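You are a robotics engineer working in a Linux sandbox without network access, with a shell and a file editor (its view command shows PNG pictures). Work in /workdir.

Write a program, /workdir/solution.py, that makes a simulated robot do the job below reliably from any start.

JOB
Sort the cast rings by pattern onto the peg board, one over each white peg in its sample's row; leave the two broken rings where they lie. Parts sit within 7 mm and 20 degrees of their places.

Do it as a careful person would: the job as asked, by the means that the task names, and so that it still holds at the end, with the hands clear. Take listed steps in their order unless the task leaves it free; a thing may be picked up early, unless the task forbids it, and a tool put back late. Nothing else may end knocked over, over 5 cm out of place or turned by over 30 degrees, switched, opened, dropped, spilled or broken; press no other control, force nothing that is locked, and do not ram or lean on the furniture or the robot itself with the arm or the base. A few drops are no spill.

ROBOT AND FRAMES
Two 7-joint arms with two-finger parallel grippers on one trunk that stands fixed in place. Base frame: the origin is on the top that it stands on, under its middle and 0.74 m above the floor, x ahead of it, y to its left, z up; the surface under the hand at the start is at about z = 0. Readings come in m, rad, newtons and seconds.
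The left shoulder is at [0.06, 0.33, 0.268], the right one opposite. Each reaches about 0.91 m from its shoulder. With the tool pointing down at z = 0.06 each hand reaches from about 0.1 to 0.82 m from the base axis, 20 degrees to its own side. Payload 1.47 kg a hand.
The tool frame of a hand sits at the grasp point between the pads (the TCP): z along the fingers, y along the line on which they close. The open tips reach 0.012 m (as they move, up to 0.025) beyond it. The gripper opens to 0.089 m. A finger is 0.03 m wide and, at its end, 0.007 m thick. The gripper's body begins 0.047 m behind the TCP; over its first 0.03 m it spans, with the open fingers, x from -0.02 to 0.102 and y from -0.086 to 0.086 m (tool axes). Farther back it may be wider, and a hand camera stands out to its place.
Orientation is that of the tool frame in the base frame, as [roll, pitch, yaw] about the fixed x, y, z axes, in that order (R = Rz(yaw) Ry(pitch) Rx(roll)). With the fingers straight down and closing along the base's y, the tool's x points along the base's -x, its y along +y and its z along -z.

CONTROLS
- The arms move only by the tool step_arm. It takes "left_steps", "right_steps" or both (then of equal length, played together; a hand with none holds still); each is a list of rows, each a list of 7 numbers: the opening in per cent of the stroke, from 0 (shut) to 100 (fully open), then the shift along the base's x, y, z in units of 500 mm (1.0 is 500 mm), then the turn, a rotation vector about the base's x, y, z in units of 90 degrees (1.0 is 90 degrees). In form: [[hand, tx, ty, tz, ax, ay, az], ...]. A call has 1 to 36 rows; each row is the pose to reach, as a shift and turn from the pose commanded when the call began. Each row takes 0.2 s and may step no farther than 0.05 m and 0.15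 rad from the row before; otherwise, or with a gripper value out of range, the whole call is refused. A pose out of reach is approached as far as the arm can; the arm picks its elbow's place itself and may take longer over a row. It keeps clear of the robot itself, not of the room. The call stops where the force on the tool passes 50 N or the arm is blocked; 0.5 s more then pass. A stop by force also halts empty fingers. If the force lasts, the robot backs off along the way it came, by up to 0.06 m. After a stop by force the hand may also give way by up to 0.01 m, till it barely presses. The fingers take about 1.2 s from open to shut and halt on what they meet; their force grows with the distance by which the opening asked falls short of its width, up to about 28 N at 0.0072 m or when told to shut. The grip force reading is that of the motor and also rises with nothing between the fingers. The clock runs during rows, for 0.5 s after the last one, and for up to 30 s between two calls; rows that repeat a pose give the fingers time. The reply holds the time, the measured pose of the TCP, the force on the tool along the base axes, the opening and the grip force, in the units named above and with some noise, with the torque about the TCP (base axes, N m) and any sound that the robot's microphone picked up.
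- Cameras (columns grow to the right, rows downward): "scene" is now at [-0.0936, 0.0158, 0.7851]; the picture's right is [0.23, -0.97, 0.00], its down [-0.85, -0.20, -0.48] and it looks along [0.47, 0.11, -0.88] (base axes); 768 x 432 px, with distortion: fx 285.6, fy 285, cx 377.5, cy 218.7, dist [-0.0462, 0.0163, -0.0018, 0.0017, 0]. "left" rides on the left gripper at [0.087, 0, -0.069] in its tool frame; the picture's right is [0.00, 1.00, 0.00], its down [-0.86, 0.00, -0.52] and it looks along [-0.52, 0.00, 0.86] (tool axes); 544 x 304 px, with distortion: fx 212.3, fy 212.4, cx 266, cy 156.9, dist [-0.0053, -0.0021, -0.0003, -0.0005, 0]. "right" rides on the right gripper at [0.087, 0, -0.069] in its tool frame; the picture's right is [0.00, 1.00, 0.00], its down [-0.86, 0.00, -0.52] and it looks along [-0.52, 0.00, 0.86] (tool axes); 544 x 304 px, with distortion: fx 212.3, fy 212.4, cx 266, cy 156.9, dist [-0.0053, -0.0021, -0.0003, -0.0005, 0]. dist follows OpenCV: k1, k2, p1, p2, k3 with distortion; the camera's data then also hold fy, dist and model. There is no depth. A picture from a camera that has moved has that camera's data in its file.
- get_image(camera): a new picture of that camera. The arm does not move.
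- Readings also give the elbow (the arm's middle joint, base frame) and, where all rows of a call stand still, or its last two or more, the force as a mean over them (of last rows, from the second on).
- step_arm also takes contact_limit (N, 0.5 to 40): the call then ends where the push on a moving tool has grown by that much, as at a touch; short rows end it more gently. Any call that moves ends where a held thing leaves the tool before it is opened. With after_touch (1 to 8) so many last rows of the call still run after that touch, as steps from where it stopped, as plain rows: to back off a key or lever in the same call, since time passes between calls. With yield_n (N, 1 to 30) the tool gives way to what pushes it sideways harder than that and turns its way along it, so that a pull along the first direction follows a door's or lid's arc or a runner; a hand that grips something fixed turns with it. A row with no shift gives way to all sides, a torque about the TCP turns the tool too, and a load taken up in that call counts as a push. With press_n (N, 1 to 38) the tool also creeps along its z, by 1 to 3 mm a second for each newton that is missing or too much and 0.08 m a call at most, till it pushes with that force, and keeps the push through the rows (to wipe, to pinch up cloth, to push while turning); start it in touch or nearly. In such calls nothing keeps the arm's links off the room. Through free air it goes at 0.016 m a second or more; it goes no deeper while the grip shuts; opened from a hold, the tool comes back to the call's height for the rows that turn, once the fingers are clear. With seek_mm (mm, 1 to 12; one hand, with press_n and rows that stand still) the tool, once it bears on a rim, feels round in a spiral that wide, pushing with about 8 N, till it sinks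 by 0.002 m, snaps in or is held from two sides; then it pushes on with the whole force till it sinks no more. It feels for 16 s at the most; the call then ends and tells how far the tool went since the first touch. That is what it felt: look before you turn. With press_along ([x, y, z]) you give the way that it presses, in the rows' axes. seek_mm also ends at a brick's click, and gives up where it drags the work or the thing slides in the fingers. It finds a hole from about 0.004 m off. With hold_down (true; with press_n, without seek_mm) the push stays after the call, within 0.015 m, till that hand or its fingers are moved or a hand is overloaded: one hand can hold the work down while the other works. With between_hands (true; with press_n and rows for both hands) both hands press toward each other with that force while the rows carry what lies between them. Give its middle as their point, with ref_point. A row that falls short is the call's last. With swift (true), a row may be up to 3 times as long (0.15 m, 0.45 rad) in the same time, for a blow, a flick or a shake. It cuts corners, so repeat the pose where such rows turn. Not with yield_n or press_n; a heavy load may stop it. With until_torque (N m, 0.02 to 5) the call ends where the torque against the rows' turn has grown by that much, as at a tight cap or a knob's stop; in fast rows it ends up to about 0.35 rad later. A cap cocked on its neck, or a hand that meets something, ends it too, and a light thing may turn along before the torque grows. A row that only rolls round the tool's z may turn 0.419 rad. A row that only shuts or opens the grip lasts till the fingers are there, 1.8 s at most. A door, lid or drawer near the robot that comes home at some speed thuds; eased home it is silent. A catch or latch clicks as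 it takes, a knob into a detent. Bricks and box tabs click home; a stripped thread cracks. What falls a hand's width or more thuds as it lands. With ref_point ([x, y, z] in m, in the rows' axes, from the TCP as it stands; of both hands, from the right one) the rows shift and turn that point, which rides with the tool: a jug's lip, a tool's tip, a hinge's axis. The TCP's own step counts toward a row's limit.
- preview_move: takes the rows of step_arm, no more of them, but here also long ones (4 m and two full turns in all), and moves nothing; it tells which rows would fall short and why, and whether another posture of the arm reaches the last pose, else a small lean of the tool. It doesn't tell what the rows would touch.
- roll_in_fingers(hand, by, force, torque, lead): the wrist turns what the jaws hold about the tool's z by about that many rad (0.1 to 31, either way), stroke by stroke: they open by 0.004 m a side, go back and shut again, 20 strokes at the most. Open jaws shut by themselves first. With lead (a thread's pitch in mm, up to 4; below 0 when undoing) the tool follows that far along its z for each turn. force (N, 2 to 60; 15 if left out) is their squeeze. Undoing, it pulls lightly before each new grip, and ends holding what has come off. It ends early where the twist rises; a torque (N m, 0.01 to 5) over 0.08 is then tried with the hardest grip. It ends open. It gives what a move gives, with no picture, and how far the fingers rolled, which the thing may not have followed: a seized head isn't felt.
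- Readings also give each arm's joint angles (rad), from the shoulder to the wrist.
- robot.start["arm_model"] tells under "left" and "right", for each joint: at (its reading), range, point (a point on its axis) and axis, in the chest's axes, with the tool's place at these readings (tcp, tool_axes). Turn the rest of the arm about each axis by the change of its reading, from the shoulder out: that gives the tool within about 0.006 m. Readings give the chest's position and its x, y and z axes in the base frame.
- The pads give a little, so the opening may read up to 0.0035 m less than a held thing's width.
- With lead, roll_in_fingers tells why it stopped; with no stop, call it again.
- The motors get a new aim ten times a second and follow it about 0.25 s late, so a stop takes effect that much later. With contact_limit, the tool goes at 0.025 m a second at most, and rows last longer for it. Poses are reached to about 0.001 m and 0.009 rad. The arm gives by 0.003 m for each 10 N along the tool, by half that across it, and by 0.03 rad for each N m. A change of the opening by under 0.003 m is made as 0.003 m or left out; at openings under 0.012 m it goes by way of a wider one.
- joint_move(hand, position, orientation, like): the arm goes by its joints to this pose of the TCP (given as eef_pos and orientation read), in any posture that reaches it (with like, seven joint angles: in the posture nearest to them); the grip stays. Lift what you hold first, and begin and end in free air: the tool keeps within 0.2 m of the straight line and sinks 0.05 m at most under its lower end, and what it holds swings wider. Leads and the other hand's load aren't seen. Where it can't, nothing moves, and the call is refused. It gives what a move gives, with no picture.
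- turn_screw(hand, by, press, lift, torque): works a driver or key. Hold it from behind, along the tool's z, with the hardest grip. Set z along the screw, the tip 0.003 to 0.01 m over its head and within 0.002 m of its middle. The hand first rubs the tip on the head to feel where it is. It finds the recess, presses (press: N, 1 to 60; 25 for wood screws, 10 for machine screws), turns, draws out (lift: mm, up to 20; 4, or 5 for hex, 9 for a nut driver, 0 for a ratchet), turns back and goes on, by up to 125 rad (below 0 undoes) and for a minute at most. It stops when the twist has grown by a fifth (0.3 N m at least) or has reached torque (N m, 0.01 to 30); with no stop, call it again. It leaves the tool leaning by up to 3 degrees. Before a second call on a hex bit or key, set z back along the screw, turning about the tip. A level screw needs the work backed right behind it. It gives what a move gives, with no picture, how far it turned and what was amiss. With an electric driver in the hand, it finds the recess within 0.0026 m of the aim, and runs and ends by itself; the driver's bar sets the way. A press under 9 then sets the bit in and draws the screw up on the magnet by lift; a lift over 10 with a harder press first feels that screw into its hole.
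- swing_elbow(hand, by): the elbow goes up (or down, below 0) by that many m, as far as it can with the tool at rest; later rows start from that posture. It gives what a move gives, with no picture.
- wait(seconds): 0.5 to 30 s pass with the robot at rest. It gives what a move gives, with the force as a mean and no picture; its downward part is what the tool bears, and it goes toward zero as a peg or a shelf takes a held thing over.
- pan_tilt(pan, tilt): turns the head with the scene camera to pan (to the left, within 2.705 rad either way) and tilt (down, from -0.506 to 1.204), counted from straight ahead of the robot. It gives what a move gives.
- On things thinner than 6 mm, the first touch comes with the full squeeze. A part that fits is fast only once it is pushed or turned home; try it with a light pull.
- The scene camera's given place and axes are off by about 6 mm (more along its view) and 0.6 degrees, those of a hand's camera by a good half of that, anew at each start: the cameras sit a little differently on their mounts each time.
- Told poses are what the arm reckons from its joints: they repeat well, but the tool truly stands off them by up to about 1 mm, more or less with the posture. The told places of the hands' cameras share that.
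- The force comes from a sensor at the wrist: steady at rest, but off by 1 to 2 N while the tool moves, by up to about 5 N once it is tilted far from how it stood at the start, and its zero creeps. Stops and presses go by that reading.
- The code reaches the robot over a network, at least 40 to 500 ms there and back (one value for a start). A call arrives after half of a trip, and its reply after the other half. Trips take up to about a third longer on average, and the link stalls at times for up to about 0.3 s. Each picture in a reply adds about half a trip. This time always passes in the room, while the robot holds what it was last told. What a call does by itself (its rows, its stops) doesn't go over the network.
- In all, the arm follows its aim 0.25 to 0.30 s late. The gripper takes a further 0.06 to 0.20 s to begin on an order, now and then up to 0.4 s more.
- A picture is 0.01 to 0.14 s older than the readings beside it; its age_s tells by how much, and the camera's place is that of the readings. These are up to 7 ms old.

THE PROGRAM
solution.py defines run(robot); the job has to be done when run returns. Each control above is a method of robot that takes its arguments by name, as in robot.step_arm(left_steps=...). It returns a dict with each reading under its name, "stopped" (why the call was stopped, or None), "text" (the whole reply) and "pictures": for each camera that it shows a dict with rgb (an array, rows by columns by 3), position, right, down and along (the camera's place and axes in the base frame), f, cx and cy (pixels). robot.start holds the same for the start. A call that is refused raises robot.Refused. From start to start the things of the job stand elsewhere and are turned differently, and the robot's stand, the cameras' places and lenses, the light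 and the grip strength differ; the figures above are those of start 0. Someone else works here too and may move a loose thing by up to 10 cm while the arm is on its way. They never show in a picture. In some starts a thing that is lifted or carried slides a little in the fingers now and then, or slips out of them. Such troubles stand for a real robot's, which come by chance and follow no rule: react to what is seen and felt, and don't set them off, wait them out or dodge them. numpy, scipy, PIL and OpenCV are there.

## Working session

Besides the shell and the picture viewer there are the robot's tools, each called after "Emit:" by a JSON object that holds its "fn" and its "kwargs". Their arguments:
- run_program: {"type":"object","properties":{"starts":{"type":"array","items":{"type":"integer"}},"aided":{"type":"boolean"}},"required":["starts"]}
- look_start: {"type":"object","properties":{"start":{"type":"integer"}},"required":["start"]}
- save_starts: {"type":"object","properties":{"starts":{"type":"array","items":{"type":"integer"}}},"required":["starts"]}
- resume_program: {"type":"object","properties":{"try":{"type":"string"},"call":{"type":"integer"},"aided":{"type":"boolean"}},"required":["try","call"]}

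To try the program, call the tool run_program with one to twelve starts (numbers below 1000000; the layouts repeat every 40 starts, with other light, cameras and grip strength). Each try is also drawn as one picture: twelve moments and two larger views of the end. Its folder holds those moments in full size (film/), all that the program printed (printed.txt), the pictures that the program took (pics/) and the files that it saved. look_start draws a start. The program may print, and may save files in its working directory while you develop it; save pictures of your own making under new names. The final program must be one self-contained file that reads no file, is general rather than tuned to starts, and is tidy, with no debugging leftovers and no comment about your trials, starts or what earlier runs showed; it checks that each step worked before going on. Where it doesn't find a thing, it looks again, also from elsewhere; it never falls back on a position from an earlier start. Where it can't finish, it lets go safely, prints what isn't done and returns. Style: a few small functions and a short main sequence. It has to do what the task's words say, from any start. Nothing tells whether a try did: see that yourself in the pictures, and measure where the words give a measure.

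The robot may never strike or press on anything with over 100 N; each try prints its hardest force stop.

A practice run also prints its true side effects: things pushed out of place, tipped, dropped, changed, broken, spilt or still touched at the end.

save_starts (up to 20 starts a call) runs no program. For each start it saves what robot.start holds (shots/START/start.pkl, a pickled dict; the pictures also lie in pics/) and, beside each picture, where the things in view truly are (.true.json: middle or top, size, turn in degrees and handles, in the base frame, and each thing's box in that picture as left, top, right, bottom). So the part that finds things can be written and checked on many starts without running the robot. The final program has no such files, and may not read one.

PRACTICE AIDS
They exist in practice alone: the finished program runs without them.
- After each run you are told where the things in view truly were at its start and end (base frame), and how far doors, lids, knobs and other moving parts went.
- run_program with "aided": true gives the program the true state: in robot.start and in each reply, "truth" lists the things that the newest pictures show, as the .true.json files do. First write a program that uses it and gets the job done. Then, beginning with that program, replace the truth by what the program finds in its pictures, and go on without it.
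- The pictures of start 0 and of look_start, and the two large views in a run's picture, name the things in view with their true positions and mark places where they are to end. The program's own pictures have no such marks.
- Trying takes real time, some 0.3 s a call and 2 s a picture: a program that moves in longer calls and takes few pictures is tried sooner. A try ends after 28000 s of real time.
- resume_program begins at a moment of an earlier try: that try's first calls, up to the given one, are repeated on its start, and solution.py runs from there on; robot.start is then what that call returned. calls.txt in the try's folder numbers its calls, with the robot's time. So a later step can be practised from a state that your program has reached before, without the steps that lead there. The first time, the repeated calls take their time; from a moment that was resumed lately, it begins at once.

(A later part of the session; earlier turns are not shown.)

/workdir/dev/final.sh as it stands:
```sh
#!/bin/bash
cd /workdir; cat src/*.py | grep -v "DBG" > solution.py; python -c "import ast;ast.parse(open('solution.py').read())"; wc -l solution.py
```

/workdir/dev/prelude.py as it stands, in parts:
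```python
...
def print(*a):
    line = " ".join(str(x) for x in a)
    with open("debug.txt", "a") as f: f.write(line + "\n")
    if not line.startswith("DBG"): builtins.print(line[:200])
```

Emit:
{"fn": "run_program", "kwargs": {"starts": [80,81,82,83,85,86,87,94,96,99]}}

```text
start 80: the program ran to its end; ended at 1058 s after 606 calls; force stops 0; side effects: none; picture: runs/031_start80/film.png
truly, at the start (base frame, m): cast band ring middle [0.292, 0.382, 0.003], turned -49.0 degrees; cast band ring middle [0.152, 0.359, 0.003], turned -86.0 degrees; cast band ring middle [0.215, 0.33, 0.003], turned 28.0 degrees; cast band ring middle [0.434, 0.254, 0.003], turned -1.0 degrees; cast band ring middle [0.534, 0.321, 0.003], turned -108.0 degrees; cast signet ring middle [0.174, 0.155, 0.003], turned 176.0 degrees; cast signet ring middle [0.545, -0.298, 0.003], turned 77.0 degrees; cast signet ring middle [0.398, -0.319, 0.003], turned -20.0 degrees; cast signet ring middle [0.53, -0.235, 0.003], turned -71.0 degrees; cast signet ring middle [0.233, 0.133, 0.003], turned -127.0 degrees; cast ribbed ring middle [0.339, 0.193, 0.004], turned -3.0 degrees; cast ribbed ring middle [0.41, -0.21, 0.004], turned 139.0 degrees; cast ribbed ring middle [0.484, 0.178, 0.004], turned -123.0 degrees; cast ribbed ring middle [0.192, -0.222, 0.004], turned 167.0 degrees; cast ribbed ring middle [0.44, -0.265, 0.004], turned -50.0 degrees; cast oval ring middle [0.264, -0.21, 0.006], turned -136.0 degrees
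truly, at the end (base frame, m): cast band ring middle [0.451, -0.053, 0.017], turned 180.0 degrees; cast band ring middle [0.452, -0.139, 0.017], turned -180.0 degrees; cast band ring middle [0.45, -0.095, 0.017], turned -180.0 degrees; cast band ring middle [0.45, 0.033, 0.017], turned -180.0 degrees; cast band ring middle [0.452, -0.01, 0.017], turned -179.0 degrees; cast signet ring middle [0.403, -0.01, 0.017], turned 178.0 degrees; cast signet ring middle [0.403, -0.052, 0.017], turned -180.0 degrees; cast signet ring middle [0.404, -0.097, 0.017], turned -178.0 degrees; cast signet ring middle [0.404, 0.033, 0.017], turned 180.0 degrees; cast ribbed ring middle [0.354, 0.033, 0.018], turned -179.0 degrees; cast ribbed ring middle [0.355, -0.139, 0.018], turned 179.0 degrees; cast ribbed ring middle [0.355, -0.01, 0.018], turned -173.0 degrees; cast ribbed ring middle [0.354, -0.053, 0.018], turned 174.0 degrees; cast ribbed ring middle [0.357, -0.095, 0.018], turned -177.0 degrees; cast oval ring middle [0.309, -0.139, 0.02], turned -176.0 degrees; cast oval ring middle [0.306, -0.053, 0.02], turned 177.0 degrees
band: 5 of 5 rings on their pegs
signet: 5 of 5 rings on their pegs
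ribbed: 5 of 5 rings on their pegs
oval: 5 of 5 rings on their pegs

start 81: the program ran to its end; ended at 997 s after 586 calls; force stops 0; side effects: none; picture: runs/031_start81/film.png
truly, at the start (base frame, m): cast band ring middle [0.363, 0.388, 0.003], turned 84.0 degrees; cast band ring middle [0.17, 0.376, 0.003], turned 98.0 degrees; cast band ring middle [0.242, 0.14, 0.003], turned -118.0 degrees; cast band ring middle [0.46, 0.244, 0.003], turned -18.0 degrees; cast band ring middle [0.514, 0.301, 0.003], turned -104.0 degrees; cast signet ring middle [0.195, 0.145, 0.003], turned -136.0 degrees; cast signet ring middle [0.456, -0.375, 0.003], turned 53.0 degrees; cast signet ring middle [0.361, -0.355, 0.003], turned -33.0 degrees; cast signet ring middle [0.581, -0.234, 0.003], turned -46.0 degrees; cast signet ring middle [0.298, 0.271, 0.003], turned -103.0 degrees; cast ribbed ring middle [0.336, 0.188, 0.004], turned 23.0 degrees; cast ribbed ring middle [0.404, -0.217, 0.004], turned 111.0 degrees; cast ribbed ring middle [0.465, 0.186, 0.004], turned -137.0 degrees; cast ribbed ring middle [0.265, -0.331, 0.004], turned -149.0 degrees; cast ribbed ring middle [0.423, -0.286, 0.004], turned -34.0 degrees; cast oval ring middle [0.211, -0.239, 0.006], turned -105.0 degrees
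truly, at the end (base frame, m): cast band ring middle [0.452, -0.094, 0.017], turned -179.0 degrees; cast band ring middle [0.451, -0.137, 0.017], turned 180.0 degrees; cast band ring middle [0.451, -0.007, 0.017], turned 179.0 degrees; cast band ring middle [0.45, -0.051, 0.017], turned 180.0 degrees; cast ribbed ring middle [0.354, 0.034, 0.018], turned -179.0 degrees; cast ribbed ring middle [0.354, -0.139, 0.018], turned 178.0 degrees; cast ribbed ring middle [0.355, -0.008, 0.018], turned -176.0 degrees; cast ribbed ring middle [0.355, -0.053, 0.018], turned 179.0 degrees; cast ribbed ring middle [0.355, -0.096, 0.018], turned -174.0 degrees; cast oval ring middle [0.306, -0.094, 0.02], turned 179.0 degrees; cast oval ring middle [0.307, -0.052, 0.02], turned 179.0 degrees; cast oval ring middle [0.308, -0.138, 0.02], turned -179.0 degrees; cast oval ring middle [0.306, -0.009, 0.02], turned -174.0 degrees; cast oval ring middle [0.306, 0.035, 0.02], turned 180.0 degrees; broken ring middle [0.366, -0.266, 0.004], turned 98.0 degrees; head insert middle [0.409, -0.468, 0.022], turned 0.0 degrees
band: 5 of 5 rings on their pegs
signet: 5 of 5 rings on their pegs
ribbed: 5 of 5 rings on their pegs
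oval: 5 of 5 rings on their pegs

start 82: the program ran to its end; ended at 1042 s after 548 calls; force stops 0; side effects: none; picture: runs/031_start82/film.png
truly, at the start (base frame, m): cast band ring middle [0.383, 0.36, 0.003], turned -92.0 degrees; cast band ring middle [0.316, 0.286, 0.003], turned -31.0 degrees; cast band ring middle [0.231, 0.205, 0.003], turned 20.0 degrees; cast band ring middle [0.425, 0.225, 0.003], turned 57.0 degrees; cast band ring middle [0.405, 0.312, 0.003], turned 84.0 degrees; cast signet ring middle [0.185, 0.031, 0.003], turned -113.0 degrees; cast signet ring middle [0.405, -0.418, 0.003], turned 120.0 degrees; cast signet ring middle [0.205, -0.332, 0.003], turned 3.0 degrees; cast signet ring middle [0.487, -0.327, 0.003], turned -96.0 degrees; cast signet ring middle [0.273, 0.158, 0.003], turned -132.0 degrees; cast ribbed ring middle [0.171, 0.124, 0.004], turned 53.0 degrees; cast ribbed ring middle [0.356, -0.253, 0.004], turned 140.0 degrees; cast ribbed ring middle [0.407, 0.173, 0.004], turned -113.0 degrees; cast ribbed ring middle [0.172, -0.252, 0.004], turned 165.0 degrees; cast ribbed ring middle [0.389, -0.31, 0.004], turned -52.0 degrees; cast oval ring middle [0.225, -0.278, 0.006], turned -103.0 degrees
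truly, at the end (base frame, m): cast band ring middle [0.401, -0.103, 0.017], turned -180.0 degrees; cast band ring middle [0.4, -0.06, 0.017], turned -179.0 degrees; cast band ring middle [0.402, -0.016, 0.017], turned -179.0 degrees; cast band ring middle [0.4, -0.188, 0.017], turned 180.0 degrees; cast band ring middle [0.4, -0.146, 0.017], turned -180.0 degrees; cast signet ring middle [0.352, -0.06, 0.017], turned -180.0 degrees; cast signet ring middle [0.353, -0.146, 0.017], turned 178.0 degrees; cast signet ring middle [0.353, -0.103, 0.017], turned -180.0 degrees; cast signet ring middle [0.353, -0.188, 0.017], turned 180.0 degrees; cast signet ring middle [0.353, -0.016, 0.017], turned 179.0 degrees; cast ribbed ring middle [0.306, -0.016, 0.018], turned -179.0 degrees; cast ribbed ring middle [0.305, -0.189, 0.018], turned 180.0 degrees; cast ribbed ring middle [0.305, -0.06, 0.018], turned -178.0 degrees; cast ribbed ring middle [0.305, -0.103, 0.018], turned 176.0 degrees; cast ribbed ring middle [0.307, -0.146, 0.018], turned 179.0 degrees; cast oval ring middle [0.257, -0.189, 0.02], turned 179.0 degrees
band: 5 of 5 rings on their pegs
signet: 5 of 5 rings on their pegs
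ribbed: 5 of 5 rings on their pegs
oval: 5 of 5 rings on their pegs

start 83: the program ran to its end; ended at 1046 s after 597 calls; force stops 0; side effects: none; picture: runs/031_start83/film.png
truly, at the start (base frame, m): cast band ring middle [0.282, 0.383, 0.003], turned 153.0 degrees; cast band ring middle [0.168, 0.125, 0.003], turned -119.0 degrees; cast band ring middle [0.133, 0.07, 0.003], turned -93.0 degrees; cast band ring middle [0.399, 0.226, 0.003], turned 4.0 degrees; cast band ring middle [0.454, 0.205, 0.003], turned 144.0 degrees; cast signet ring middle [0.237, 0.186, 0.003], turned -159.0 degrees; cast signet ring middle [0.539, -0.34, 0.003], turned 126.0 degrees; cast signet ring middle [0.263, -0.355, 0.003], turned -44.0 degrees; cast signet ring middle [0.428, -0.361, 0.003], turned -51.0 degrees; cast signet ring middle [0.298, 0.232, 0.003], turned -112.0 degrees; cast ribbed ring middle [0.173, 0.042, 0.004], turned -2.0 degrees; cast ribbed ring middle [0.345, -0.264, 0.004], turned 125.0 degrees; cast ribbed ring middle [0.408, 0.133, 0.004], turned -137.0 degrees; cast ribbed ring middle [0.151, -0.285, 0.004], turned -161.0 degrees; cast ribbed ring middle [0.365, -0.335, 0.004], turned -60.0 degrees; cast oval ring middle [0.228, -0.306, 0.006], turned -157.0 degrees
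truly, at the end (base frame, m): cast band ring middle [0.401, -0.189, 0.017], turned 178.0 degrees; cast signet ring middle [0.353, -0.017, 0.017], turned -178.0 degrees; cast signet ring middle [0.351, -0.146, 0.017], turned -179.0 degrees; cast signet ring middle [0.353, -0.102, 0.017], turned -179.0 degrees; cast signet ring middle [0.353, -0.189, 0.017], turned -176.0 degrees; cast signet ring middle [0.351, -0.06, 0.017], turned -180.0 degrees; cast ribbed ring middle [0.304, -0.061, 0.018], turned -178.0 degrees; cast ribbed ring middle [0.304, -0.189, 0.018], turned -179.0 degrees; cast ribbed ring middle [0.305, -0.016, 0.018], turned -178.0 degrees; cast ribbed ring middle [0.305, -0.103, 0.018], turned 177.0 degrees; cast ribbed ring middle [0.306, -0.146, 0.018], turned -179.0 degrees; cast oval ring middle [0.258, -0.146, 0.02], turned 179.0 degrees; cast oval ring middle [0.257, -0.188, 0.02], turned 178.0 degrees; cast oval ring middle [0.258, -0.103, 0.02], turned 175.0 degrees; cast oval ring middle [0.256, -0.017, 0.02], turned -177.0 degrees; cast oval ring middle [0.256, -0.06, 0.02], turned -177.0 degrees
band: 5 of 5 rings on their pegs
signet: 5 of 5 rings on their pegs
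ribbed: 5 of 5 rings on their pegs
oval: 5 of 5 rings on their pegs

start 85: the program ran to its end; ended at 1068 s after 587 calls; force stops 0; side effects: none; picture: runs/031_start85/film.png
truly, at the start (base frame, m): cast band ring middle [0.487, 0.314, 0.003], turned -51.0 degrees; cast band ring middle [0.162, 0.265, 0.003], turned 102.0 degrees; cast band ring middle [0.161, 0.178, 0.003], turned 39.0 degrees; cast band ring middle [0.409, 0.182, 0.003], turned 14.0 degrees; cast band ring middle [0.517, 0.205, 0.003], turned -53.0 degrees; cast signet ring middle [0.177, 0.12, 0.003], turned -143.0 degrees; cast signet ring middle [0.452, -0.405, 0.003], turned 76.0 degrees; cast signet ring middle [0.276, -0.398, 0.003], turned -23.0 degrees; cast signet ring middle [0.452, -0.327, 0.003], turned -70.0 degrees; cast signet ring middle [0.296, 0.129, 0.003], turned -122.0 degrees; cast ribbed ring middle [0.174, 0.072, 0.004], turned 16.0 degrees; cast ribbed ring middle [0.349, -0.262, 0.004], turned 130.0 degrees; cast ribbed ring middle [0.411, 0.133, 0.004], turned -132.0 degrees; cast ribbed ring middle [0.225, -0.304, 0.004], turned -165.0 degrees; cast ribbed ring middle [0.376, -0.322, 0.004], turned -43.0 degrees; cast oval ring middle [0.148, -0.255, 0.006], turned -101.0 degrees
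truly, at the end (base frame, m): cast band ring middle [0.403, -0.06, 0.017], turned -179.0 degrees; cast band ring middle [0.401, -0.189, 0.017], turned 180.0 degrees; cast band ring middle [0.403, -0.103, 0.017], turned 180.0 degrees; cast band ring middle [0.402, -0.017, 0.017], turned 180.0 degrees; cast band ring middle [0.403, -0.146, 0.017], turned 180.0 degrees; cast signet ring middle [0.352, -0.058, 0.017], turned 180.0 degrees; cast signet ring middle [0.354, -0.146, 0.017], turned -180.0 degrees; cast signet ring middle [0.352, -0.102, 0.017], turned -180.0 degrees; cast signet ring middle [0.352, -0.188, 0.017], turned -178.0 degrees; cast signet ring middle [0.353, -0.017, 0.017], turned 179.0 degrees; cast ribbed ring middle [0.305, -0.06, 0.018], turned -174.0 degrees; cast ribbed ring middle [0.305, -0.188, 0.018], turned 176.0 degrees; cast ribbed ring middle [0.306, -0.017, 0.018], turned 179.0 degrees; cast ribbed ring middle [0.305, -0.102, 0.018], turned -179.0 degrees; cast ribbed ring middle [0.304, -0.145, 0.018], turned -178.0 degrees; cast oval ring middle [0.256, -0.102, 0.02], turned -179.0 degrees
band: 5 of 5 rings on their pegs
signet: 5 of 5 rings on their pegs
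ribbed: 5 of 5 rings on their pegs
oval: 5 of 5 rings on their pegs

start 86: the program ran to its end; ended at 1272 s after 651 calls; force stops 0; side effects: none; picture: runs/031_start86/film.png
truly, at the start (base frame, m): cast band ring middle [0.417, 0.287, 0.003], turned 20.0 degrees; cast band ring middle [0.042, 0.168, 0.003], turned 136.0 degrees; cast band ring middle [0.085, 0.114, 0.003], turned 47.0 degrees; cast band ring middle [0.377, 0.222, 0.003], turned 7.0 degrees; cast band ring middle [0.532, 0.194, 0.003], turned 67.0 degrees; cast signet ring middle [0.149, 0.112, 0.003], turned -133.0 degrees; cast signet ring middle [0.364, -0.375, 0.003], turned 100.0 degrees; cast signet ring middle [0.204, -0.402, 0.003], turned -67.0 degrees; cast signet ring middle [0.428, -0.37, 0.003], turned -103.0 degrees; cast signet ring middle [0.26, 0.221, 0.003], turned -166.0 degrees; cast ribbed ring middle [0.295, 0.132, 0.004], turned 24.0 degrees; cast ribbed ring middle [0.348, -0.251, 0.004], turned 118.0 degrees; cast ribbed ring middle [0.398, 0.13, 0.004], turned -131.0 degrees; cast ribbed ring middle [0.378, -0.302, 0.004], turned -46.0 degrees; cast oval ring middle [0.134, -0.225, 0.006], turned -137.0 degrees; cast oval ring middle [0.413, -0.255, 0.006], turned 175.0 degrees
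truly, at the end (base frame, m): cast band ring middle [0.4, -0.06, 0.017], turned 180.0 degrees; cast band ring middle [0.401, -0.187, 0.017], turned -180.0 degrees; cast band ring middle [0.401, -0.102, 0.017], turned 178.0 degrees; cast band ring middle [0.4, -0.017, 0.017], turned -180.0 degrees; cast band ring middle [0.4, -0.146, 0.017], turned -180.0 degrees; cast signet ring middle [0.353, -0.06, 0.017], turned -179.0 degrees; cast signet ring middle [0.352, -0.188, 0.017], turned 180.0 degrees; cast signet ring middle [0.354, -0.103, 0.017], turned -180.0 degrees; cast signet ring middle [0.353, -0.146, 0.017], turned -180.0 degrees; cast signet ring middle [0.352, -0.016, 0.017], turned 179.0 degrees; cast ribbed ring middle [0.306, -0.016, 0.018], turned -174.0 degrees; cast ribbed ring middle [0.306, -0.188, 0.018], turned -177.0 degrees; cast ribbed ring middle [0.306, -0.06, 0.018], turned -179.0 degrees; cast ribbed ring middle [0.306, -0.102, 0.018], turned -179.0 degrees; cast ribbed ring middle [0.306, -0.145, 0.018], turned -179.0 degrees; cast oval ring middle [0.258, -0.103, 0.02], turned -179.0 degrees
band: 5 of 5 rings on their pegs
signet: 5 of 5 rings on their pegs
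ribbed: 5 of 5 rings on their pegs
oval: 5 of 5 rings on their pegs

start 87: the program ran to its end; ended at 1053 s after 601 calls; force stops 0; side effects: none; picture: runs/031_start87/film.png
truly, at the start (base frame, m): cast band ring middle [0.473, 0.346, 0.003], turned -17.0 degrees; cast band ring middle [0.165, 0.166, 0.003], turned 131.0 degrees; cast band ring middle [0.14, 0.217, 0.003], turned 25.0 degrees; cast band ring middle [0.321, 0.249, 0.003], turned 26.0 degrees; cast band ring middle [0.527, 0.157, 0.003], turned -60.0 degrees; cast signet ring middle [0.162, 0.087, 0.003], turned -132.0 degrees; cast signet ring middle [0.511, -0.369, 0.003], turned 72.0 degrees; cast signet ring middle [0.427, -0.395, 0.003], turned -58.0 degrees; cast signet ring middle [0.439, -0.32, 0.003], turned -73.0 degrees; cast signet ring middle [0.327, 0.194, 0.003], turned -141.0 degrees; cast ribbed ring middle [0.288, 0.148, 0.004], turned 6.0 degrees; cast ribbed ring middle [0.353, -0.257, 0.004], turned 134.0 degrees; cast ribbed ring middle [0.412, 0.15, 0.004], turned -141.0 degrees; cast ribbed ring middle [0.172, -0.335, 0.004], turned 168.0 degrees; cast ribbed ring middle [0.389, -0.309, 0.004], turned -47.0 degrees; cast oval ring middle [0.178, -0.235, 0.006], turned -140.0 degrees
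truly, at the end (base frame, m): cast band ring middle [0.402, -0.059, 0.017], turned -180.0 degrees; cast band ring middle [0.402, -0.188, 0.017], turned 180.0 degrees; cast band ring middle [0.403, -0.145, 0.017], turned 180.0 degrees; cast band ring middle [0.402, -0.017, 0.017], turned -179.0 degrees; cast band ring middle [0.403, -0.102, 0.017], turned 180.0 degrees; cast signet ring middle [0.353, -0.06, 0.017], turned -180.0 degrees; cast signet ring middle [0.353, -0.145, 0.017], turned 179.0 degrees; cast signet ring middle [0.353, -0.188, 0.017], turned -179.0 degrees; cast signet ring middle [0.353, -0.102, 0.017], turned -180.0 degrees; cast signet ring middle [0.352, -0.016, 0.017], turned 180.0 degrees; cast ribbed ring middle [0.306, -0.017, 0.018], turned -180.0 degrees; cast ribbed ring middle [0.306, -0.188, 0.018], turned 176.0 degrees; cast ribbed ring middle [0.307, -0.06, 0.018], turned -178.0 degrees; cast ribbed ring middle [0.305, -0.102, 0.018], turned 179.0 degrees; cast ribbed ring middle [0.306, -0.145, 0.018], turned -178.0 degrees; cast oval ring middle [0.256, -0.102, 0.02], turned -178.0 degrees
band: 5 of 5 rings on their pegs
signet: 5 of 5 rings on their pegs
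ribbed: 5 of 5 rings on their pegs
oval: 5 of 5 rings on their pegs

start 94: the program ran to its end; ended at 1215 s after 726 calls; force stops 0; side effects: none; picture: runs/031_start94/film.png
truly, at the start (base frame, m): cast band ring middle [0.317, 0.33, 0.003], turned 81.0 degrees; cast band ring middle [0.176, 0.392, 0.003], turned -40.0 degrees; cast band ring middle [0.126, 0.15, 0.003], turned -31.0 degrees; cast band ring middle [0.361, 0.259, 0.003], turned 100.0 degrees; cast band ring middle [0.477, 0.229, 0.003], turned 64.0 degrees; cast signet ring middle [0.068, 0.093, 0.003], turned -170.0 degrees; cast signet ring middle [0.323, -0.304, 0.003], turned 78.0 degrees; cast signet ring middle [0.169, -0.333, 0.003], turned -10.0 degrees; cast signet ring middle [0.394, -0.285, 0.003], turned -32.0 degrees; cast signet ring middle [0.237, 0.251, 0.003], turned -147.0 degrees; cast ribbed ring middle [0.12, 0.095, 0.004], turned 49.0 degrees; cast ribbed ring middle [0.298, -0.201, 0.004], turned 138.0 degrees; cast ribbed ring middle [0.34, 0.194, 0.004], turned -149.0 degrees; cast ribbed ring middle [0.103, -0.254, 0.004], turned -140.0 degrees; cast ribbed ring middle [0.336, -0.253, 0.004], turned -37.0 degrees; cast oval ring middle [0.138, -0.178, 0.006], turned -102.0 degrees
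truly, at the end (base frame, m): cast band ring middle [0.353, 0.034, 0.017], turned -180.0 degrees; cast band ring middle [0.353, -0.138, 0.017], turned -179.0 degrees; cast band ring middle [0.354, -0.052, 0.017], turned 180.0 degrees; cast band ring middle [0.352, -0.009, 0.017], turned 180.0 degrees; cast band ring middle [0.353, -0.095, 0.017], turned 180.0 degrees; cast signet ring middle [0.302, -0.009, 0.017], turned -180.0 degrees; cast signet ring middle [0.301, -0.138, 0.017], turned -180.0 degrees; cast signet ring middle [0.301, -0.052, 0.017], turned -180.0 degrees; cast signet ring middle [0.301, -0.095, 0.017], turned -178.0 degrees; cast signet ring middle [0.302, 0.034, 0.017], turned 180.0 degrees; cast ribbed ring middle [0.257, -0.009, 0.018], turned 179.0 degrees; cast ribbed ring middle [0.255, -0.138, 0.018], turned 176.0 degrees; cast ribbed ring middle [0.254, 0.034, 0.018], turned 179.0 degrees; cast ribbed ring middle [0.255, -0.052, 0.018], turned -178.0 degrees; cast ribbed ring middle [0.254, -0.095, 0.018], turned -179.0 degrees; cast oval ring middle [0.207, -0.052, 0.02], turned 179.0 degrees
Looking again: the ring met something on its way down.
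band: 5 of 5 rings on their pegs
signet: 5 of 5 rings on their pegs
ribbed: 5 of 5 rings on their pegs
oval: 5 of 5 rings on their pegs

start 96: the program ran to its end; ended at 1042 s after 598 calls; force stops 0; side effects: none; picture: runs/031_start96/film.png
truly, at the start (base frame, m): cast band ring middle [0.362, 0.314, 0.003], turned -7.0 degrees; cast band ring middle [0.217, 0.228, 0.003], turned -109.0 degrees; cast band ring middle [0.332, 0.191, 0.003], turned -131.0 degrees; cast band ring middle [0.423, 0.296, 0.003], turned -115.0 degrees; cast band ring middle [0.657, 0.223, 0.003], turned -103.0 degrees; cast signet ring middle [0.232, 0.095, 0.003], turned -137.0 degrees; cast signet ring middle [0.509, -0.331, 0.003], turned 86.0 degrees; cast signet ring middle [0.276, -0.282, 0.003], turned -3.0 degrees; cast signet ring middle [0.48, -0.268, 0.003], turned -62.0 degrees; cast signet ring middle [0.276, 0.246, 0.003], turned -116.0 degrees; cast ribbed ring middle [0.224, 0.149, 0.004], turned 5.0 degrees; cast ribbed ring middle [0.403, -0.207, 0.004], turned 134.0 degrees; cast ribbed ring middle [0.528, 0.202, 0.004], turned -118.0 degrees; cast ribbed ring middle [0.226, -0.34, 0.004], turned -180.0 degrees; cast ribbed ring middle [0.418, -0.264, 0.004], turned -42.0 degrees; cast oval ring middle [0.205, -0.266, 0.006], turned -118.0 degrees
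truly, at the end (base frame, m): cast band ring middle [0.451, -0.095, 0.017], turned -180.0 degrees; cast band ring middle [0.452, -0.138, 0.017], turned 179.0 degrees; cast band ring middle [0.452, 0.035, 0.017], turned -180.0 degrees; cast band ring middle [0.452, -0.052, 0.017], turned -180.0 degrees; cast band ring middle [0.451, -0.01, 0.017], turned -179.0 degrees; cast signet ring middle [0.403, -0.096, 0.017], turned -179.0 degrees; cast ribbed ring middle [0.354, 0.033, 0.018], turned -177.0 degrees; cast ribbed ring middle [0.356, -0.138, 0.018], turned -178.0 degrees; cast ribbed ring middle [0.355, -0.01, 0.018], turned -176.0 degrees; cast ribbed ring middle [0.356, -0.053, 0.018], turned 179.0 degrees; cast ribbed ring middle [0.356, -0.096, 0.018], turned -178.0 degrees; cast oval ring middle [0.307, -0.052, 0.02], turned 178.0 degrees; cast oval ring middle [0.307, -0.096, 0.02], turned -180.0 degrees; cast oval ring middle [0.307, -0.139, 0.02], turned 176.0 degrees; cast oval ring middle [0.306, -0.009, 0.02], turned -179.0 degrees; cast oval ring middle [0.307, 0.033, 0.02], turned 179.0 degrees
band: 5 of 5 rings on their pegs
signet: 5 of 5 rings on their pegs
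ribbed: 5 of 5 rings on their pegs
oval: 5 of 5 rings on their pegs

start 99: the program ran to its end; ended at 1234 s after 706 calls; force stops 0; side effects: none; picture: runs/031_start99/film.png
truly, at the start (base frame, m): cast band ring middle [0.251, 0.299, 0.003], turned -13.0 degrees; cast band ring middle [0.292, 0.39, 0.003], turned -39.0 degrees; cast band ring middle [0.052, 0.116, 0.003], turned -54.0 degrees; cast band ring middle [0.332, 0.266, 0.003], turned 0.0 degrees; cast band ring middle [0.407, 0.279, 0.003], turned 115.0 degrees; cast signet ring middle [0.197, 0.197, 0.003], turned -151.0 degrees; cast signet ring middle [0.476, -0.316, 0.003], turned 69.0 degrees; cast signet ring middle [0.127, -0.269, 0.003], turned -47.0 degrees; cast signet ring middle [0.43, -0.293, 0.003], turned -90.0 degrees; cast signet ring middle [0.201, 0.272, 0.003], turned -158.0 degrees; cast ribbed ring middle [0.126, 0.094, 0.004], turned 54.0 degrees; cast ribbed ring middle [0.293, -0.2, 0.004], turned 150.0 degrees; cast ribbed ring middle [0.386, 0.178, 0.004], turned -129.0 degrees; cast ribbed ring middle [0.178, -0.349, 0.004], turned 154.0 degrees; cast ribbed ring middle [0.314, -0.266, 0.004], turned -26.0 degrees; cast oval ring middle [0.189, -0.275, 0.006], turned -148.0 degrees
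truly, at the end (base frame, m): cast band ring middle [0.352, -0.095, 0.017], turned -180.0 degrees; cast band ring middle [0.352, -0.052, 0.017], turned 180.0 degrees; cast band ring middle [0.349, -0.138, 0.017], turned 180.0 degrees; cast band ring middle [0.353, 0.034, 0.017], turned 180.0 degrees; cast band ring middle [0.353, -0.01, 0.017], turned 178.0 degrees; cast signet ring middle [0.303, 0.034, 0.017], turned 179.0 degrees; cast signet ring middle [0.302, -0.095, 0.017], turned -180.0 degrees; cast signet ring middle [0.302, -0.052, 0.017], turned -179.0 degrees; cast signet ring middle [0.301, -0.137, 0.017], turned 180.0 degrees; cast signet ring middle [0.302, -0.008, 0.017], turned 180.0 degrees; cast ribbed ring middle [0.256, 0.034, 0.018], turned -179.0 degrees; cast ribbed ring middle [0.255, -0.138, 0.018], turned -180.0 degrees; cast ribbed ring middle [0.255, -0.008, 0.018], turned -178.0 degrees; cast ribbed ring middle [0.255, -0.052, 0.018], turned -180.0 degrees; cast ribbed ring middle [0.254, -0.095, 0.018], turned 180.0 degrees; cast oval ring middle [0.206, -0.095, 0.02], turned 180.0 degrees
Looking again: something is under the fingers.
band: 5 of 5 rings on their pegs
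signet: 5 of 5 rings on their pegs
ribbed: 5 of 5 rings on their pegs
oval: 5 of 5 rings on their pegs
```

```bash
cd /workdir; for s in 94 99; do echo == $s; grep -v "sweep\|walls" runs/031_start$s/debug.txt | grep -B22 -A22 "^Looking" | sed 's/stopped in row/row/; s/: the force on the tool changed by as much as was asked; the c\?//' | cut -c1-170; done
```

```text
== 94
DBG put oval [ 0.1 -0.4  0.5]
DBG identify [ 0.36 -0.36  0.  ] oval 0.93 broken 0.23 [ 0.3601 -0.3602  0.      3.3469]
DBG take left oval [0.1945 0.307  0.    ] 11 0.55 40
DBG last look 0.39 [0.4058 0.7576] 0.07
DBG stop row 9 (left hand) [0.1952 0.305  0.029 ] 0.0353
DBG width 0.0245
DBG stop row 21 (left hand) [0.3003 0.2983 0.0293] 0.0245
DBG put oval [-0.0426 -0.4488  0.8466]
DBG identify [0.3 0.3 0. ] oval 0.93 broken 0.28 [0.3002 0.3013 0.     4.8296]
DBG take right oval [ 0.3005 -0.2103  0.    ] 180 0.0 40
DBG last look 0.91 [-0.2573  0.    ] 0.04
DBG width 0.0241
DBG aim (3, 4) [(3, 4), (3, 3), (2, 4)] [-1.4821 -0.5412 -0.62    0.088  -0.8369 -0.7676] w 0.0241
DBG stop row 9 (right hand) [ 0.2075 -0.1379  0.0536] 0.0241
DBG stop row 4 (right hand) [ 0.2084 -0.138   0.0515] 0.0241
DBG stop row 2 (right hand) [ 0.2056 -0.1378  0.0558] 0.0241
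DBG stop row 4 (right hand) [ 0.2063 -0.1379  0.0546] 0.0241
DBG stop row 4 (right hand) [ 0.2071 -0.1389  0.0535] 0.0241
DBG stop row 3 (right hand) [ 0.2066 -0.1387  0.0545] 0.0241
DBG put oval [-0.3358 -0.4721 15.2   ]
DBG stop row 16 (right hand)[ 0.3004 -0.2102  0.0255] 0.0241
DBG put None [-0.1102  0.0543  0.2   ]
Looking again: the ring met something on its way down.
DBG scene board [ 0.2796 -0.0522 -0.0005]
DBG board [ 0.2785 -0.0528 -0.0022] mount [] misfit 0.7571961913123317 [7, 4, 8, 12, 12, 9]
DBG identify [ 0.3005 -0.2103  0.    ] oval 0.93 broken 0.32 [ 0.2989 -0.2129  0.      4.5257]
DBG take right oval [ 0.3607 -0.2398  0.    ] 0 0.0 40
DBG last look 0.88 [0.6033 0.4427] 0.05
DBG width 0.0241
DBG aim (3, 4) [(3, 4), (3, 3), (3, 2)] [0.0262 0.163  0.2128 0.1688 0.4009 0.3508] w 0.0241
DBG stop row 12 (right hand)[ 0.2073 -0.1381  0.0395] 0.0241
DBG put oval [0.3642 0.1279 0.2   ]
DBG seated (3, 4) 1.0
DBG take right oval [ 0.3601 -0.3602  0.    ] 195 0.0 40
DBG last look 0.9 [ 0.3271 -0.522 ] 0.08
DBG width 0.0241
DBG aim (3, 3) [(3, 3), (3, 2), (2, 3)] [-1.2694 -0.9972 -0.3554 -0.1727 -0.0562 -1.7701] w 0.0241
DBG put oval [ 0.1362 -0.0721  0.1   ]
DBG seated (3, 3) 1.0
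DBG take left oval [0.3002 0.3013 0.    ] 180 0.0 40
DBG last look 0.93 [ 0.6176 -0.178 ] 0.22
DBG width 0.0241
DBG aim (3, 1) [(3, 1), (3, 0), (3, 2)] [-0.2528 -0.4064 -0.6952  0.816  -0.9573 -1.532 ] w 0.0241
DBG put oval [-0.1379  0.0138  0.2   ]
DBG seated (3, 1) 1.0
== 99
DBG last look 0.89 [-0.211 -0.211] 0.12
DBG width 0.0241
DBG aim (3, 0) [(3, 0), (3, 1), (3, 2)] [0.7565 0.4403 0.6828 0.5694 0.8383 0.2499] w 0.0241
DBG put oval [0.3464 0.0229 0.3   ]
DBG seated (3, 0) 1.0
DBG take right oval [ 0.1888 -0.2739  0.    ] -180 0.4 40
DBG last look 0.93 [0.5672 0.    ] 0.07
DBG stop row 8 (right hand) [ 0.1879 -0.2748  0.0286] 0.0356
DBG width 0.0241
DBG stop row 19 (right hand)[ 0.2985 -0.3009  0.0294] 0.0241
DBG put oval [0.2812 0.2825 1.2322]
DBG identify [ 0.3 -0.3  0. ] oval 0.95 broken 0.3 [ 0.299  -0.2999  0.      3.727 ]
DBG take right oval [ 0.3087 -0.3413  0.    ] 180 0.0 40
DBG last look 0.92 [ 0.1629 -0.865 ] 0.15
DBG width 0.0241
DBG aim (3, 4) [(3, 4), (3, 3), (2, 4)] [-2.2235 -0.7995 -1.4631 -0.1219 -2.0998 -2.1237] w 0.0241
DBG stop row 12 (right hand)[ 0.2071 -0.138   0.0393] 0.0241
DBG put oval [ 0.0689 -0.1292  0.    ]
DBG seated (3, 4) 1.0
DBG take right oval [ 0.3616 -0.1973  0.    ] 345 0.0 40
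DBG last look 0.83 [0.    0.375] 0.09
DBG stop row 7 (right hand) [ 0.3614 -0.1974  0.0276] 0.0349
Looking again: something is under the fingers.
DBG scene board [ 0.2799 -0.0516  0.0001]
DBG board [ 0.2778 -0.0526  0.0026] mount [] misfit 0.8234448970507842 [3, 4, 8, 9, 14, 10]
DBG identify [ 0.3571 -0.1982  0.    ] oval 0.96 broken 0.32 [ 0.3616 -0.1977  0.      3.0929]
DBG take left oval [0.1066 0.1832 0.    ] 12 0.4 40
DBG last look 0.76 [0.3376 0.0504] 0.07
DBG width 0.0245
DBG stop row 19 (left hand) [0.2695 0.2118 0.0299] 0.0241
DBG put oval [-0.4018 -0.3358  1.7322]
DBG identify [0.27 0.21 0.  ] oval 0.92 broken 0.26 [0.2704 0.2114 0.     4.5866]
DBG take right oval [ 0.299  -0.2999  0.    ] 180 0.0 40
DBG last look 0.93 [-0.522   0.4846] 0.15
DBG width 0.0241
DBG aim (3, 3) [(3, 3), (3, 2), (3, 4)] [-2.6753 -0.9226 -1.6592  0.0494 -5.0095 -4.7079] w 0.0241
DBG stop row 12 (right hand)[ 0.207  -0.0944  0.0395] 0.0241
DBG put oval [-0.0101  0.4709  0.2   ]
DBG seated (3, 3) 1.0
DBG take left oval [0.2704 0.2114 0.    ] 180 0.0 40
DBG last look 0.94 [ 0.4643 -0.7   ] 0.17
DBG width 0.0241
DBG aim (3, 1) [(3, 1), (3, 0), (3, 2)] [-0.6777 -0.7001 -1.4795  0.3893 -1.4483 -1.533 ] w 0.0241
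DBG put oval [0.1627 0.0229 0.2   ]
DBG seated (3, 1) 1.0
```

View /workdir/runs/031_start94/film.png

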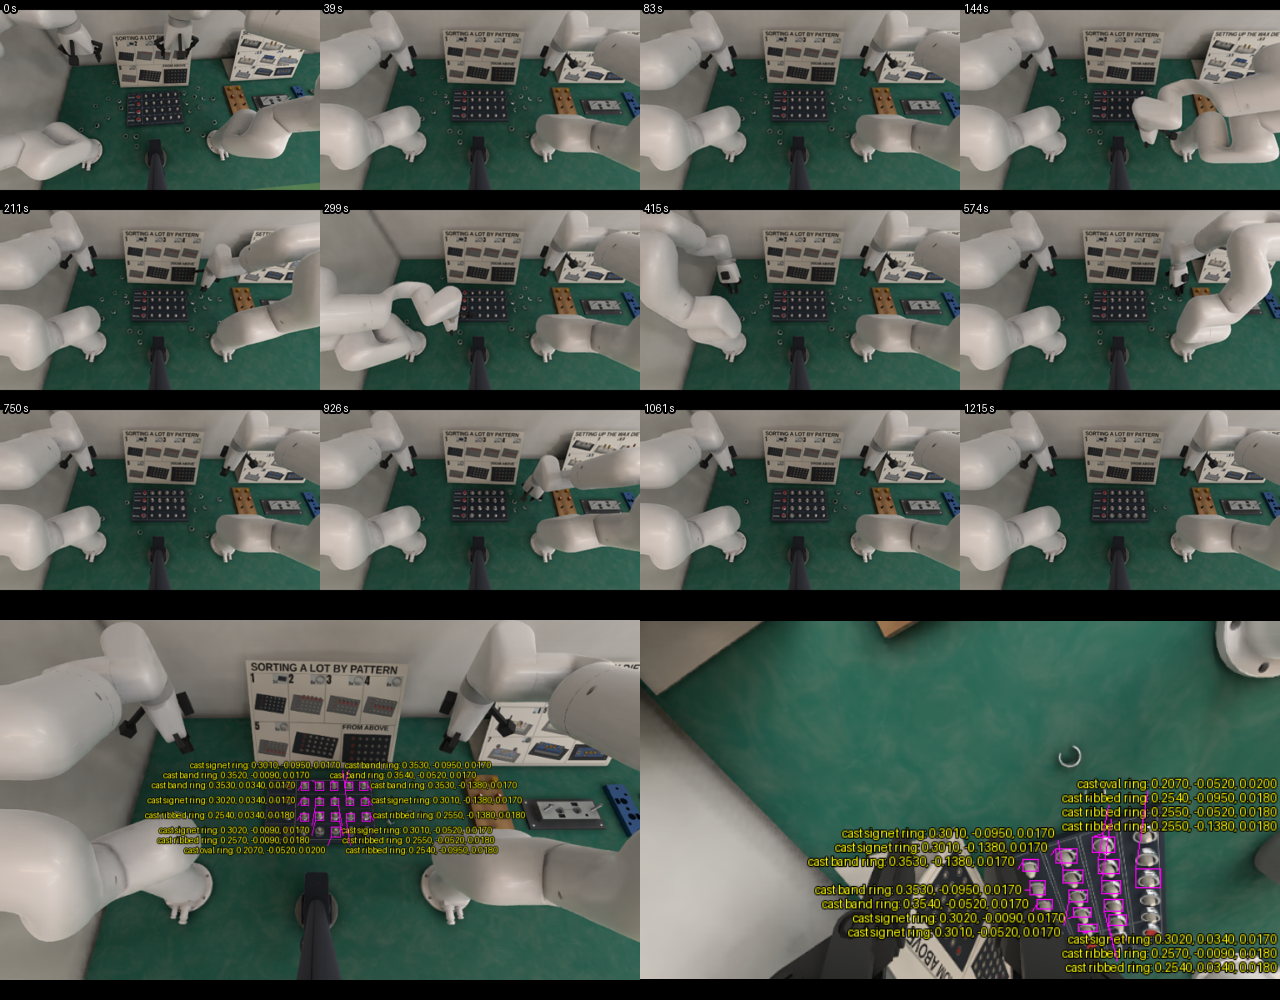

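```bash
cd /workdir && python - <<'E'
import re,glob,numpy as np
A=[];S=[];L=[];I=[];F=[]
for f in sorted(glob.glob('runs/031*/debug.txt')+glob.glob('runs/025*/debug.txt')+glob.glob('runs/024*/debug.txt')):
    for l in open(f):
        if l.startswith('DBG aim'):
            v=np.array(re.search(r'\] \[(.*?)\]',l).group(1).split(),float).reshape(-1,2)
            A.append((np.linalg.norm(np.median(v,0)) if len(v) else 99,np.linalg.norm(v,axis=1).min(),f[5:17],l[8:120].strip()))
        if l.startswith('DBG seated'): S.append((float(l.split()[-1]),f[5:17],l.strip()))
        if l.startswith('DBG last look'): L.append((float(l.split()[3]),f[5:17],l.strip()))
        if l.startswith('DBG identify'):
            m=re.search(r'\] (\w+) ([-\d.]+) (\w+) ([-\d.]+)',l); I.append((float(m[2]),float(m[4]),f[5:17],l[13:].strip()))
        if l.startswith('DBG allot') or 'refused' in l: print(f,l[:200])
print(len(A)); [print(round(a[0],2),round(a[1],2),*a[2:]) for a in sorted(A)[-10:]]
[print(*a) for a in sorted(S)[:6]]
[print(*a) for a in sorted(L)[:8]]
print(len(I)); [print(*a) for a in sorted(I)[:25]]
print(); [print(*a) for a in sorted([i for i in I if i[0]>0.6],key=lambda i:i[1])[:12]]
E
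```

```text
runs/024_start12/debug.txt DBG allot [ 0.3067 -0.3503  0.    ] band signet
Traceback (most recent call last):
  File "<stdin>", line 7, in <module>
ValueError: zero-size array to reduction operation minimum which has no identity
```

```bash
cd /workdir && cat > dev/marg.py <<'E'
import re,glob,sys,numpy as np
A=[];S=[];L=[];I=[];F=[]
for f in sorted(sum([glob.glob(f'runs/{r}*/debug.txt') for r in sys.argv[1:]],[])):
    for l in open(f):
        if l.startswith('DBG aim'):
            v=np.array(re.search(r'\] \[(.*?)\]',l).group(1).split(),float).reshape(-1,2)
            A.append((np.linalg.norm(np.median(v,0)) if len(v) else 99,len(v),f[5:17],l[8:120].strip()))
        if l.startswith('DBG seated'): S.append((float(l.split()[-1]),f[5:17],l.strip()))
        if l.startswith('DBG last look'): L.append((float(l.split()[3]),f[5:17],l.strip()))
        if l.startswith('DBG identify'):
            m=re.search(r'\] (\w+) ([-\d.]+) (\w+) ([-\d.]+)',l); I.append((float(m[2]),float(m[4]),f[5:17],l[13:].strip()))
        if l.startswith('DBG allot') or 'refused' in l: print(f,l[:200])
print(len(A)); [print(round(a[0],2),*a[1:]) for a in sorted(A)[-8:]]
print('few'); [print(round(a[0],2),*a[1:]) for a in A if a[1]<3]
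[print(*a) for a in sorted(S)[:6]]
[print(*a) for a in sorted(L)[:8]]
print(len(I)); [print(*a) for a in sorted(I)[:22]]
print(); [print(*a) for a in sorted([i for i in I if i[0]>0.6],key=lambda i:i[1])[:12]]
E
python dev/marg.py 031 025 | cut -c1-170
```

```text
runs/031_start80/debug.txt DBG allot [0.3378 0.1929 0.    ] broken ribbed

341
2.87 3 025_start17/ (2, 1) [(2, 1), (2, 2), (2, 0)] [ 0.0144 -0.9639 -2.8122 -0.6276 -2.7084 -2.7036] w 0.0224
2.94 3 025_start18/ (1, 1) [(1, 1), (1, 0), (1, 2)] [-1.7258 -0.4315 -2.9066  0.5309 -3.2011 -1.9901] w 0.0224
2.95 3 025_start17/ (3, 1) [(3, 1), (3, 2), (3, 0)] [-1.711  -2.1338 -2.0366 -2.9365 -2.152  -0.745 ] w 0.0239
2.98 3 025_start17/ (3, 2) [(3, 2), (3, 1), (3, 3)] [-0.439   0.0742 -2.9782  2.4682 -3.2245 -3.6864] w 0.0239
3.0 3 025_start17/ (3, 0) [(3, 0), (3, 1), (2, 0)] [-2.158  -2.0899 -2.5284 -2.9358 -1.2694 -1.96  ] w 0.0239
3.43 3 031_start85/ (3, 2) [(3, 2), (3, 1), (3, 3)] [-1.2518 -0.3351 -3.5354  2.6379 -3.4109 -4.125 ] w 0.0239
4.6 3 031_start80/ (3, 1) [(3, 1), (3, 0), (3, 2)] [ 0.2115  0.5767  5.2584  3.0432  4.5627 -1.1645] w 0.024
99 0 025_start18/ (0, 4) [] [] w 0.0232
few
0.94 1 025_start11/ (0, 4) [(0, 4)] [-0.8931  0.2863] w 0.0231
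0.62 2 025_start11/ (3, 1) [(3, 1), (3, 3)] [-0.1229  0.8226 -0.673  -1.7646] w 0.024
0.98 1 025_start13/ (0, 4) [(0, 4)] [-0.8461 -0.4895] w 0.0233
1.35 2 025_start15/ (3, 2) [(3, 2), (3, 4)] [ 0.1785 -0.0662  0.2557 -2.6027] w 0.0239
99 0 025_start18/ (0, 4) [] [] w 0.0232
1.15 2 025_start18/ (3, 3) [(3, 3), (3, 4)] [ 0.9327 -0.1856  1.2765 -0.4808] w 0.024
1.57 1 025_start18/ (0, 4) [(0, 4)] [-1.4836  0.5047] w 0.0232
0.29 2 025_start19/ (0, 1) [(0, 1), (0, 2)] [ 0.3944  0.2141  0.1449 -0.0029] w 0.0232
0.27 2 025_start8/d (3, 3) [(3, 3), (3, 4)] [ 0.1957  0.4113  0.3149 -0.573 ] w 0.0243
0.48 1 031_start83/ (0, 4) [(0, 4)] [-0.2646  0.4016] w 0.0232
0.5 1 031_start86/ (3, 1) [(3, 1)] [-0.4632 -0.175 ] w 0.0241
1.46 2 031_start86/ (0, 4) [(0, 4), (1, 4)] [-0.5786 -0.3127 -2.3346  0.4305] w 0.0232
0.92 025_start11/ DBG seated (2, 0) 0.92
0.92 031_start96/ DBG seated (0, 4) 0.92
0.92 031_start96/ DBG seated (1, 4) 0.92
0.96 025_start17/ DBG seated (2, 1) 0.96
0.96 031_start94/ DBG seated (2, 1) 0.96
0.96 031_start96/ DBG seated (0, 3) 0.96
0.39 031_start94/ DBG last look 0.39 [0.4058 0.7576] 0.07
0.56 031_start94/ DBG last look 0.56 [ 0.1328 -0.522 ] 0.05
0.6 025_start19/ DBG last look 0.6 [0.4795 0.1629] 0.07
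0.65 031_start86/ DBG last look 0.65 [ 0.     -0.0576] 0.01
0.66 031_start86/ DBG last look 0.66 [-0.1073  0.132 ] 0.04
0.67 031_start85/ DBG last look 0.67 [-0.3428  0.0824] 0.04
0.67 031_start96/ DBG last look 0.67 [0.178  0.0857] 0.08
0.7 025_start19/ DBG last look 0.7 [ 0.6753 -1.2757] 0.12
525
0.25 0.02 025_start19/ [ 0.0993 -0.2421  0.    ] broken 0.25 oval 0.02 [ 0.1032 -0.2468  0.      2.0033]
0.27 0.03 025_start19/ [ 0.0999 -0.2423  0.    ] broken 0.27 oval 0.03 [ 0.103  -0.2468  0.      1.9626]
0.33 0.03 025_start19/ [ 0.1001 -0.2421  0.    ] signet 0.33 broken 0.03 [ 0.1009 -0.2322  0.      5.0971]
0.33 0.06 025_start19/ [ 0.0994 -0.2406  0.    ] signet 0.33 broken 0.06 [ 0.0997 -0.2323  0.      5.0702]
0.34 0.09 025_start19/ [ 0.1006 -0.2419  0.    ] signet 0.34 oval 0.09 [ 0.1001 -0.2324  0.      5.0793]
0.36 0.03 025_start19/ [ 0.0953 -0.2384  0.    ] signet 0.36 broken 0.03 [ 0.1001 -0.2325  0.      5.1208]
0.36 0.04 025_start19/ [ 0.1001 -0.2324  0.    ] signet 0.36 broken 0.04 [ 0.0996 -0.2327  0.      5.1415]
0.36 0.11 025_start19/ [ 0.0971 -0.2416  0.    ] signet 0.36 broken 0.11 [ 0.0996 -0.2323  0.      5.0867]
0.37 0.01 025_start19/ [ 0.1044 -0.2482  0.    ] broken 0.37 signet 0.01 [ 0.0986 -0.2505  0.      1.552 ]
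0.37 0.01 025_start19/ [ 0.1045 -0.2486  0.    ] signet 0.37 broken 0.01 [ 0.1001 -0.2523  0.      1.3521]
0.38 0.0 025_start19/ [ 0.103  -0.2468  0.    ] broken 0.38 signet 0.0 [ 0.0995 -0.2505  0.      1.3869]
0.38 0.01 025_start19/ [ 0.1001 -0.2523  0.    ] broken 0.38 signet 0.01 [ 0.0966 -0.2611  0.      1.3258]
0.38 0.02 025_start19/ [ 0.0986 -0.2505  0.    ] broken 0.38 signet 0.02 [ 0.0993 -0.2502  0.      1.6186]
0.38 0.05 025_start19/ [ 0.0997 -0.2323  0.    ] signet 0.38 broken 0.05 [ 0.0993 -0.2328  0.      5.1763]
0.38 0.05 025_start19/ [ 0.1001 -0.2325  0.    ] signet 0.38 broken 0.05 [ 0.0995 -0.2327  0.      5.1565]
0.38 0.05 025_start19/ [ 0.1009 -0.2322  0.    ] signet 0.38 broken 0.05 [ 0.0997 -0.2326  0.      5.1615]
0.39 0.01 025_start19/ [ 0.1032 -0.2468  0.    ] broken 0.39 signet 0.01 [ 0.1013 -0.2506  0.      1.1857]
0.39 0.03 025_start19/ [ 0.0985 -0.2372  0.    ] signet 0.39 broken 0.03 [ 0.0994 -0.2327  0.      5.128 ]
0.39 0.04 025_start19/ [ 0.0989 -0.233   0.    ] signet 0.39 broken 0.04 [ 0.0988 -0.2329  0.      5.1575]
0.39 0.04 025_start19/ [ 0.0995 -0.2352  0.    ] signet 0.39 broken 0.04 [ 0.0992 -0.2328  0.      5.1435]
0.39 0.04 025_start19/ [ 0.0996 -0.2323  0.    ] signet 0.39 broken 0.04 [ 0.0993 -0.2328  0.      5.1346]
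0.39 0.04 025_start19/ [ 0.1007 -0.236   0.    ] signet 0.39 broken 0.04 [ 0.0989 -0.233   0.      5.1492]

0.81 0.01 025_start11/ [ 0.2739 -0.3283  0.    ] ribbed 0.81 signet 0.01 [ 0.2737 -0.3291  0.      3.4013]
0.89 0.01 025_start17/ [ 0.2471 -0.2314  0.    ] ribbed 0.89 signet 0.01 [ 0.25   -0.2292  0.      3.5052]
0.86 0.01 031_start80/ [0.3369 0.1928 0.    ] broken 0.86 ribbed 0.01 [ 0.3378  0.1929  0.     -0.0537]
0.93 0.01 031_start86/ [ 0.1468 -0.3863  0.    ] ribbed 0.93 signet 0.01 [ 0.1467 -0.3864  0.      3.452 ]
0.94 0.02 031_start86/ [ 0.146  -0.3862  0.    ] ribbed 0.94 signet 0.02 [ 0.1468 -0.3863  0.      3.5698]
0.9 0.02 031_start96/ [ 0.3  -0.33  0.  ] ribbed 0.9 signet 0.02 [ 0.2995 -0.3307  0.      3.0964]
0.89 0.03 025_start17/ [ 0.25   -0.2292  0.    ] ribbed 0.89 signet 0.03 [ 0.25   -0.2291  0.      3.5525]
0.82 0.03 031_start80/ [ 0.5455 -0.2995  0.    ] signet 0.82 band 0.03 [ 0.5446 -0.3006  0.      1.3955]
0.87 0.03 031_start80/ [0.3392 0.1923 0.    ] ribbed 0.87 broken 0.03 [ 0.3369  0.1928  0.     -0.0629]
0.93 0.03 031_start86/ [0.3981 0.1299 0.    ] ribbed 0.93 signet 0.03 [0.3981 0.1298 0.     4.0037]
0.91 0.03 031_start87/ [0.29  0.147 0.   ] ribbed 0.91 signet 0.03 [0.2883 0.1469 0.     0.1933]
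0.93 0.04 025_start11/ [ 0.3  -0.36  0.  ] ribbed 0.93 signet 0.04 [ 0.3001 -0.3614  0.      3.375 ]
```

```bash
cd /workdir && dev/final.sh && grep -n "DBG\|debug\|open(" solution.py; grep -n "print" solution.py; tail -60 solution.py; cp solution.py dev/final_v1.py
```

```text
1168 solution.py
1151:            print(f"Looking again: {trouble}.")
1161:        print(f"Stopped: {trouble}.")
1168:        print(f"{kind}: {done} of 5 rings on their pegs" + ("" if done == 5 else " - not done"))


def recover(world):
    """After a mishap: clear the hand, measure the board anew and look for what has gone astray."""
    busy = max(world.arms, key=lambda arm: np.linalg.norm(arm.position - arm.rest[0]))
    origin = busy.position * (1, 1, 0)
    withdraw(busy)
    arm, views = refind_board(world)
    world.rings = [ring for ring in world.rings if ring.peg or not ring.place[2]]
    for place in find_strays(views, arm.bare_views, world.board, world.bare_board, world.rings):
        note_stray(world, place)
    take_stock(world, origin, views.values())


def next_ring(world):
    """The loose ring to try next: those on the board first, then row by row, and those that gave trouble last."""
    bother = {ring: setbacks(world, ring) + max(ring.moves - 1, 0)
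              for ring in world.rings if ring.kind in WHOLE and not ring.peg}
    return min((ring for ring in bother if bother[ring] < 4), default=None,
               key=lambda ring: (not ring.place[2], bother[ring], WHOLE.index(ring.kind)))


def sort_all(world):
    """Find the rings, sort them one by one, and end with a look at all the pegs."""
    astray = 0                                          # mishaps since the place was last in order
    for _ in range(80):
        ring = None
        try:
            if world.scene_error is None:
                prepare(world)
                views = [view for arm in world.arms for view in arm.bare_views.values()]
                take_stock(world, world.board.at((0, 0)), views)
            elif astray:
                recover(world)
            ring = next_ring(world)
            if ring is None:
                return check_pegs(world, [ring for ring in world.rings if ring.peg])
            astray = 0
            sort_ring(world, ring)
        except Trouble as trouble:
            if astray >= 3:
                raise
            print(f"Looking again: {trouble}.")
            world.setbacks += [ring.place] if ring else []
            astray += not (ring in world.rings and isinstance(trouble, NoWay))


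def run(robot):
    world = World(robot)
    try:
        sort_all(world)
    except (Trouble, robot.Refused) as trouble:
        print(f"Stopped: {trouble}.")
    for arm in world.arms if world.room else []:
        with contextlib.suppress(Trouble):
            withdraw(arm)
            arm.travel(*arm.rest)
    for kind in KINDS:
        done = sum(ring.kind == kind and ring.peg is not None for ring in world.rings)
        print(f"{kind}: {done} of 5 rings on their pegs" + ("" if done == 5 else " - not done"))
```

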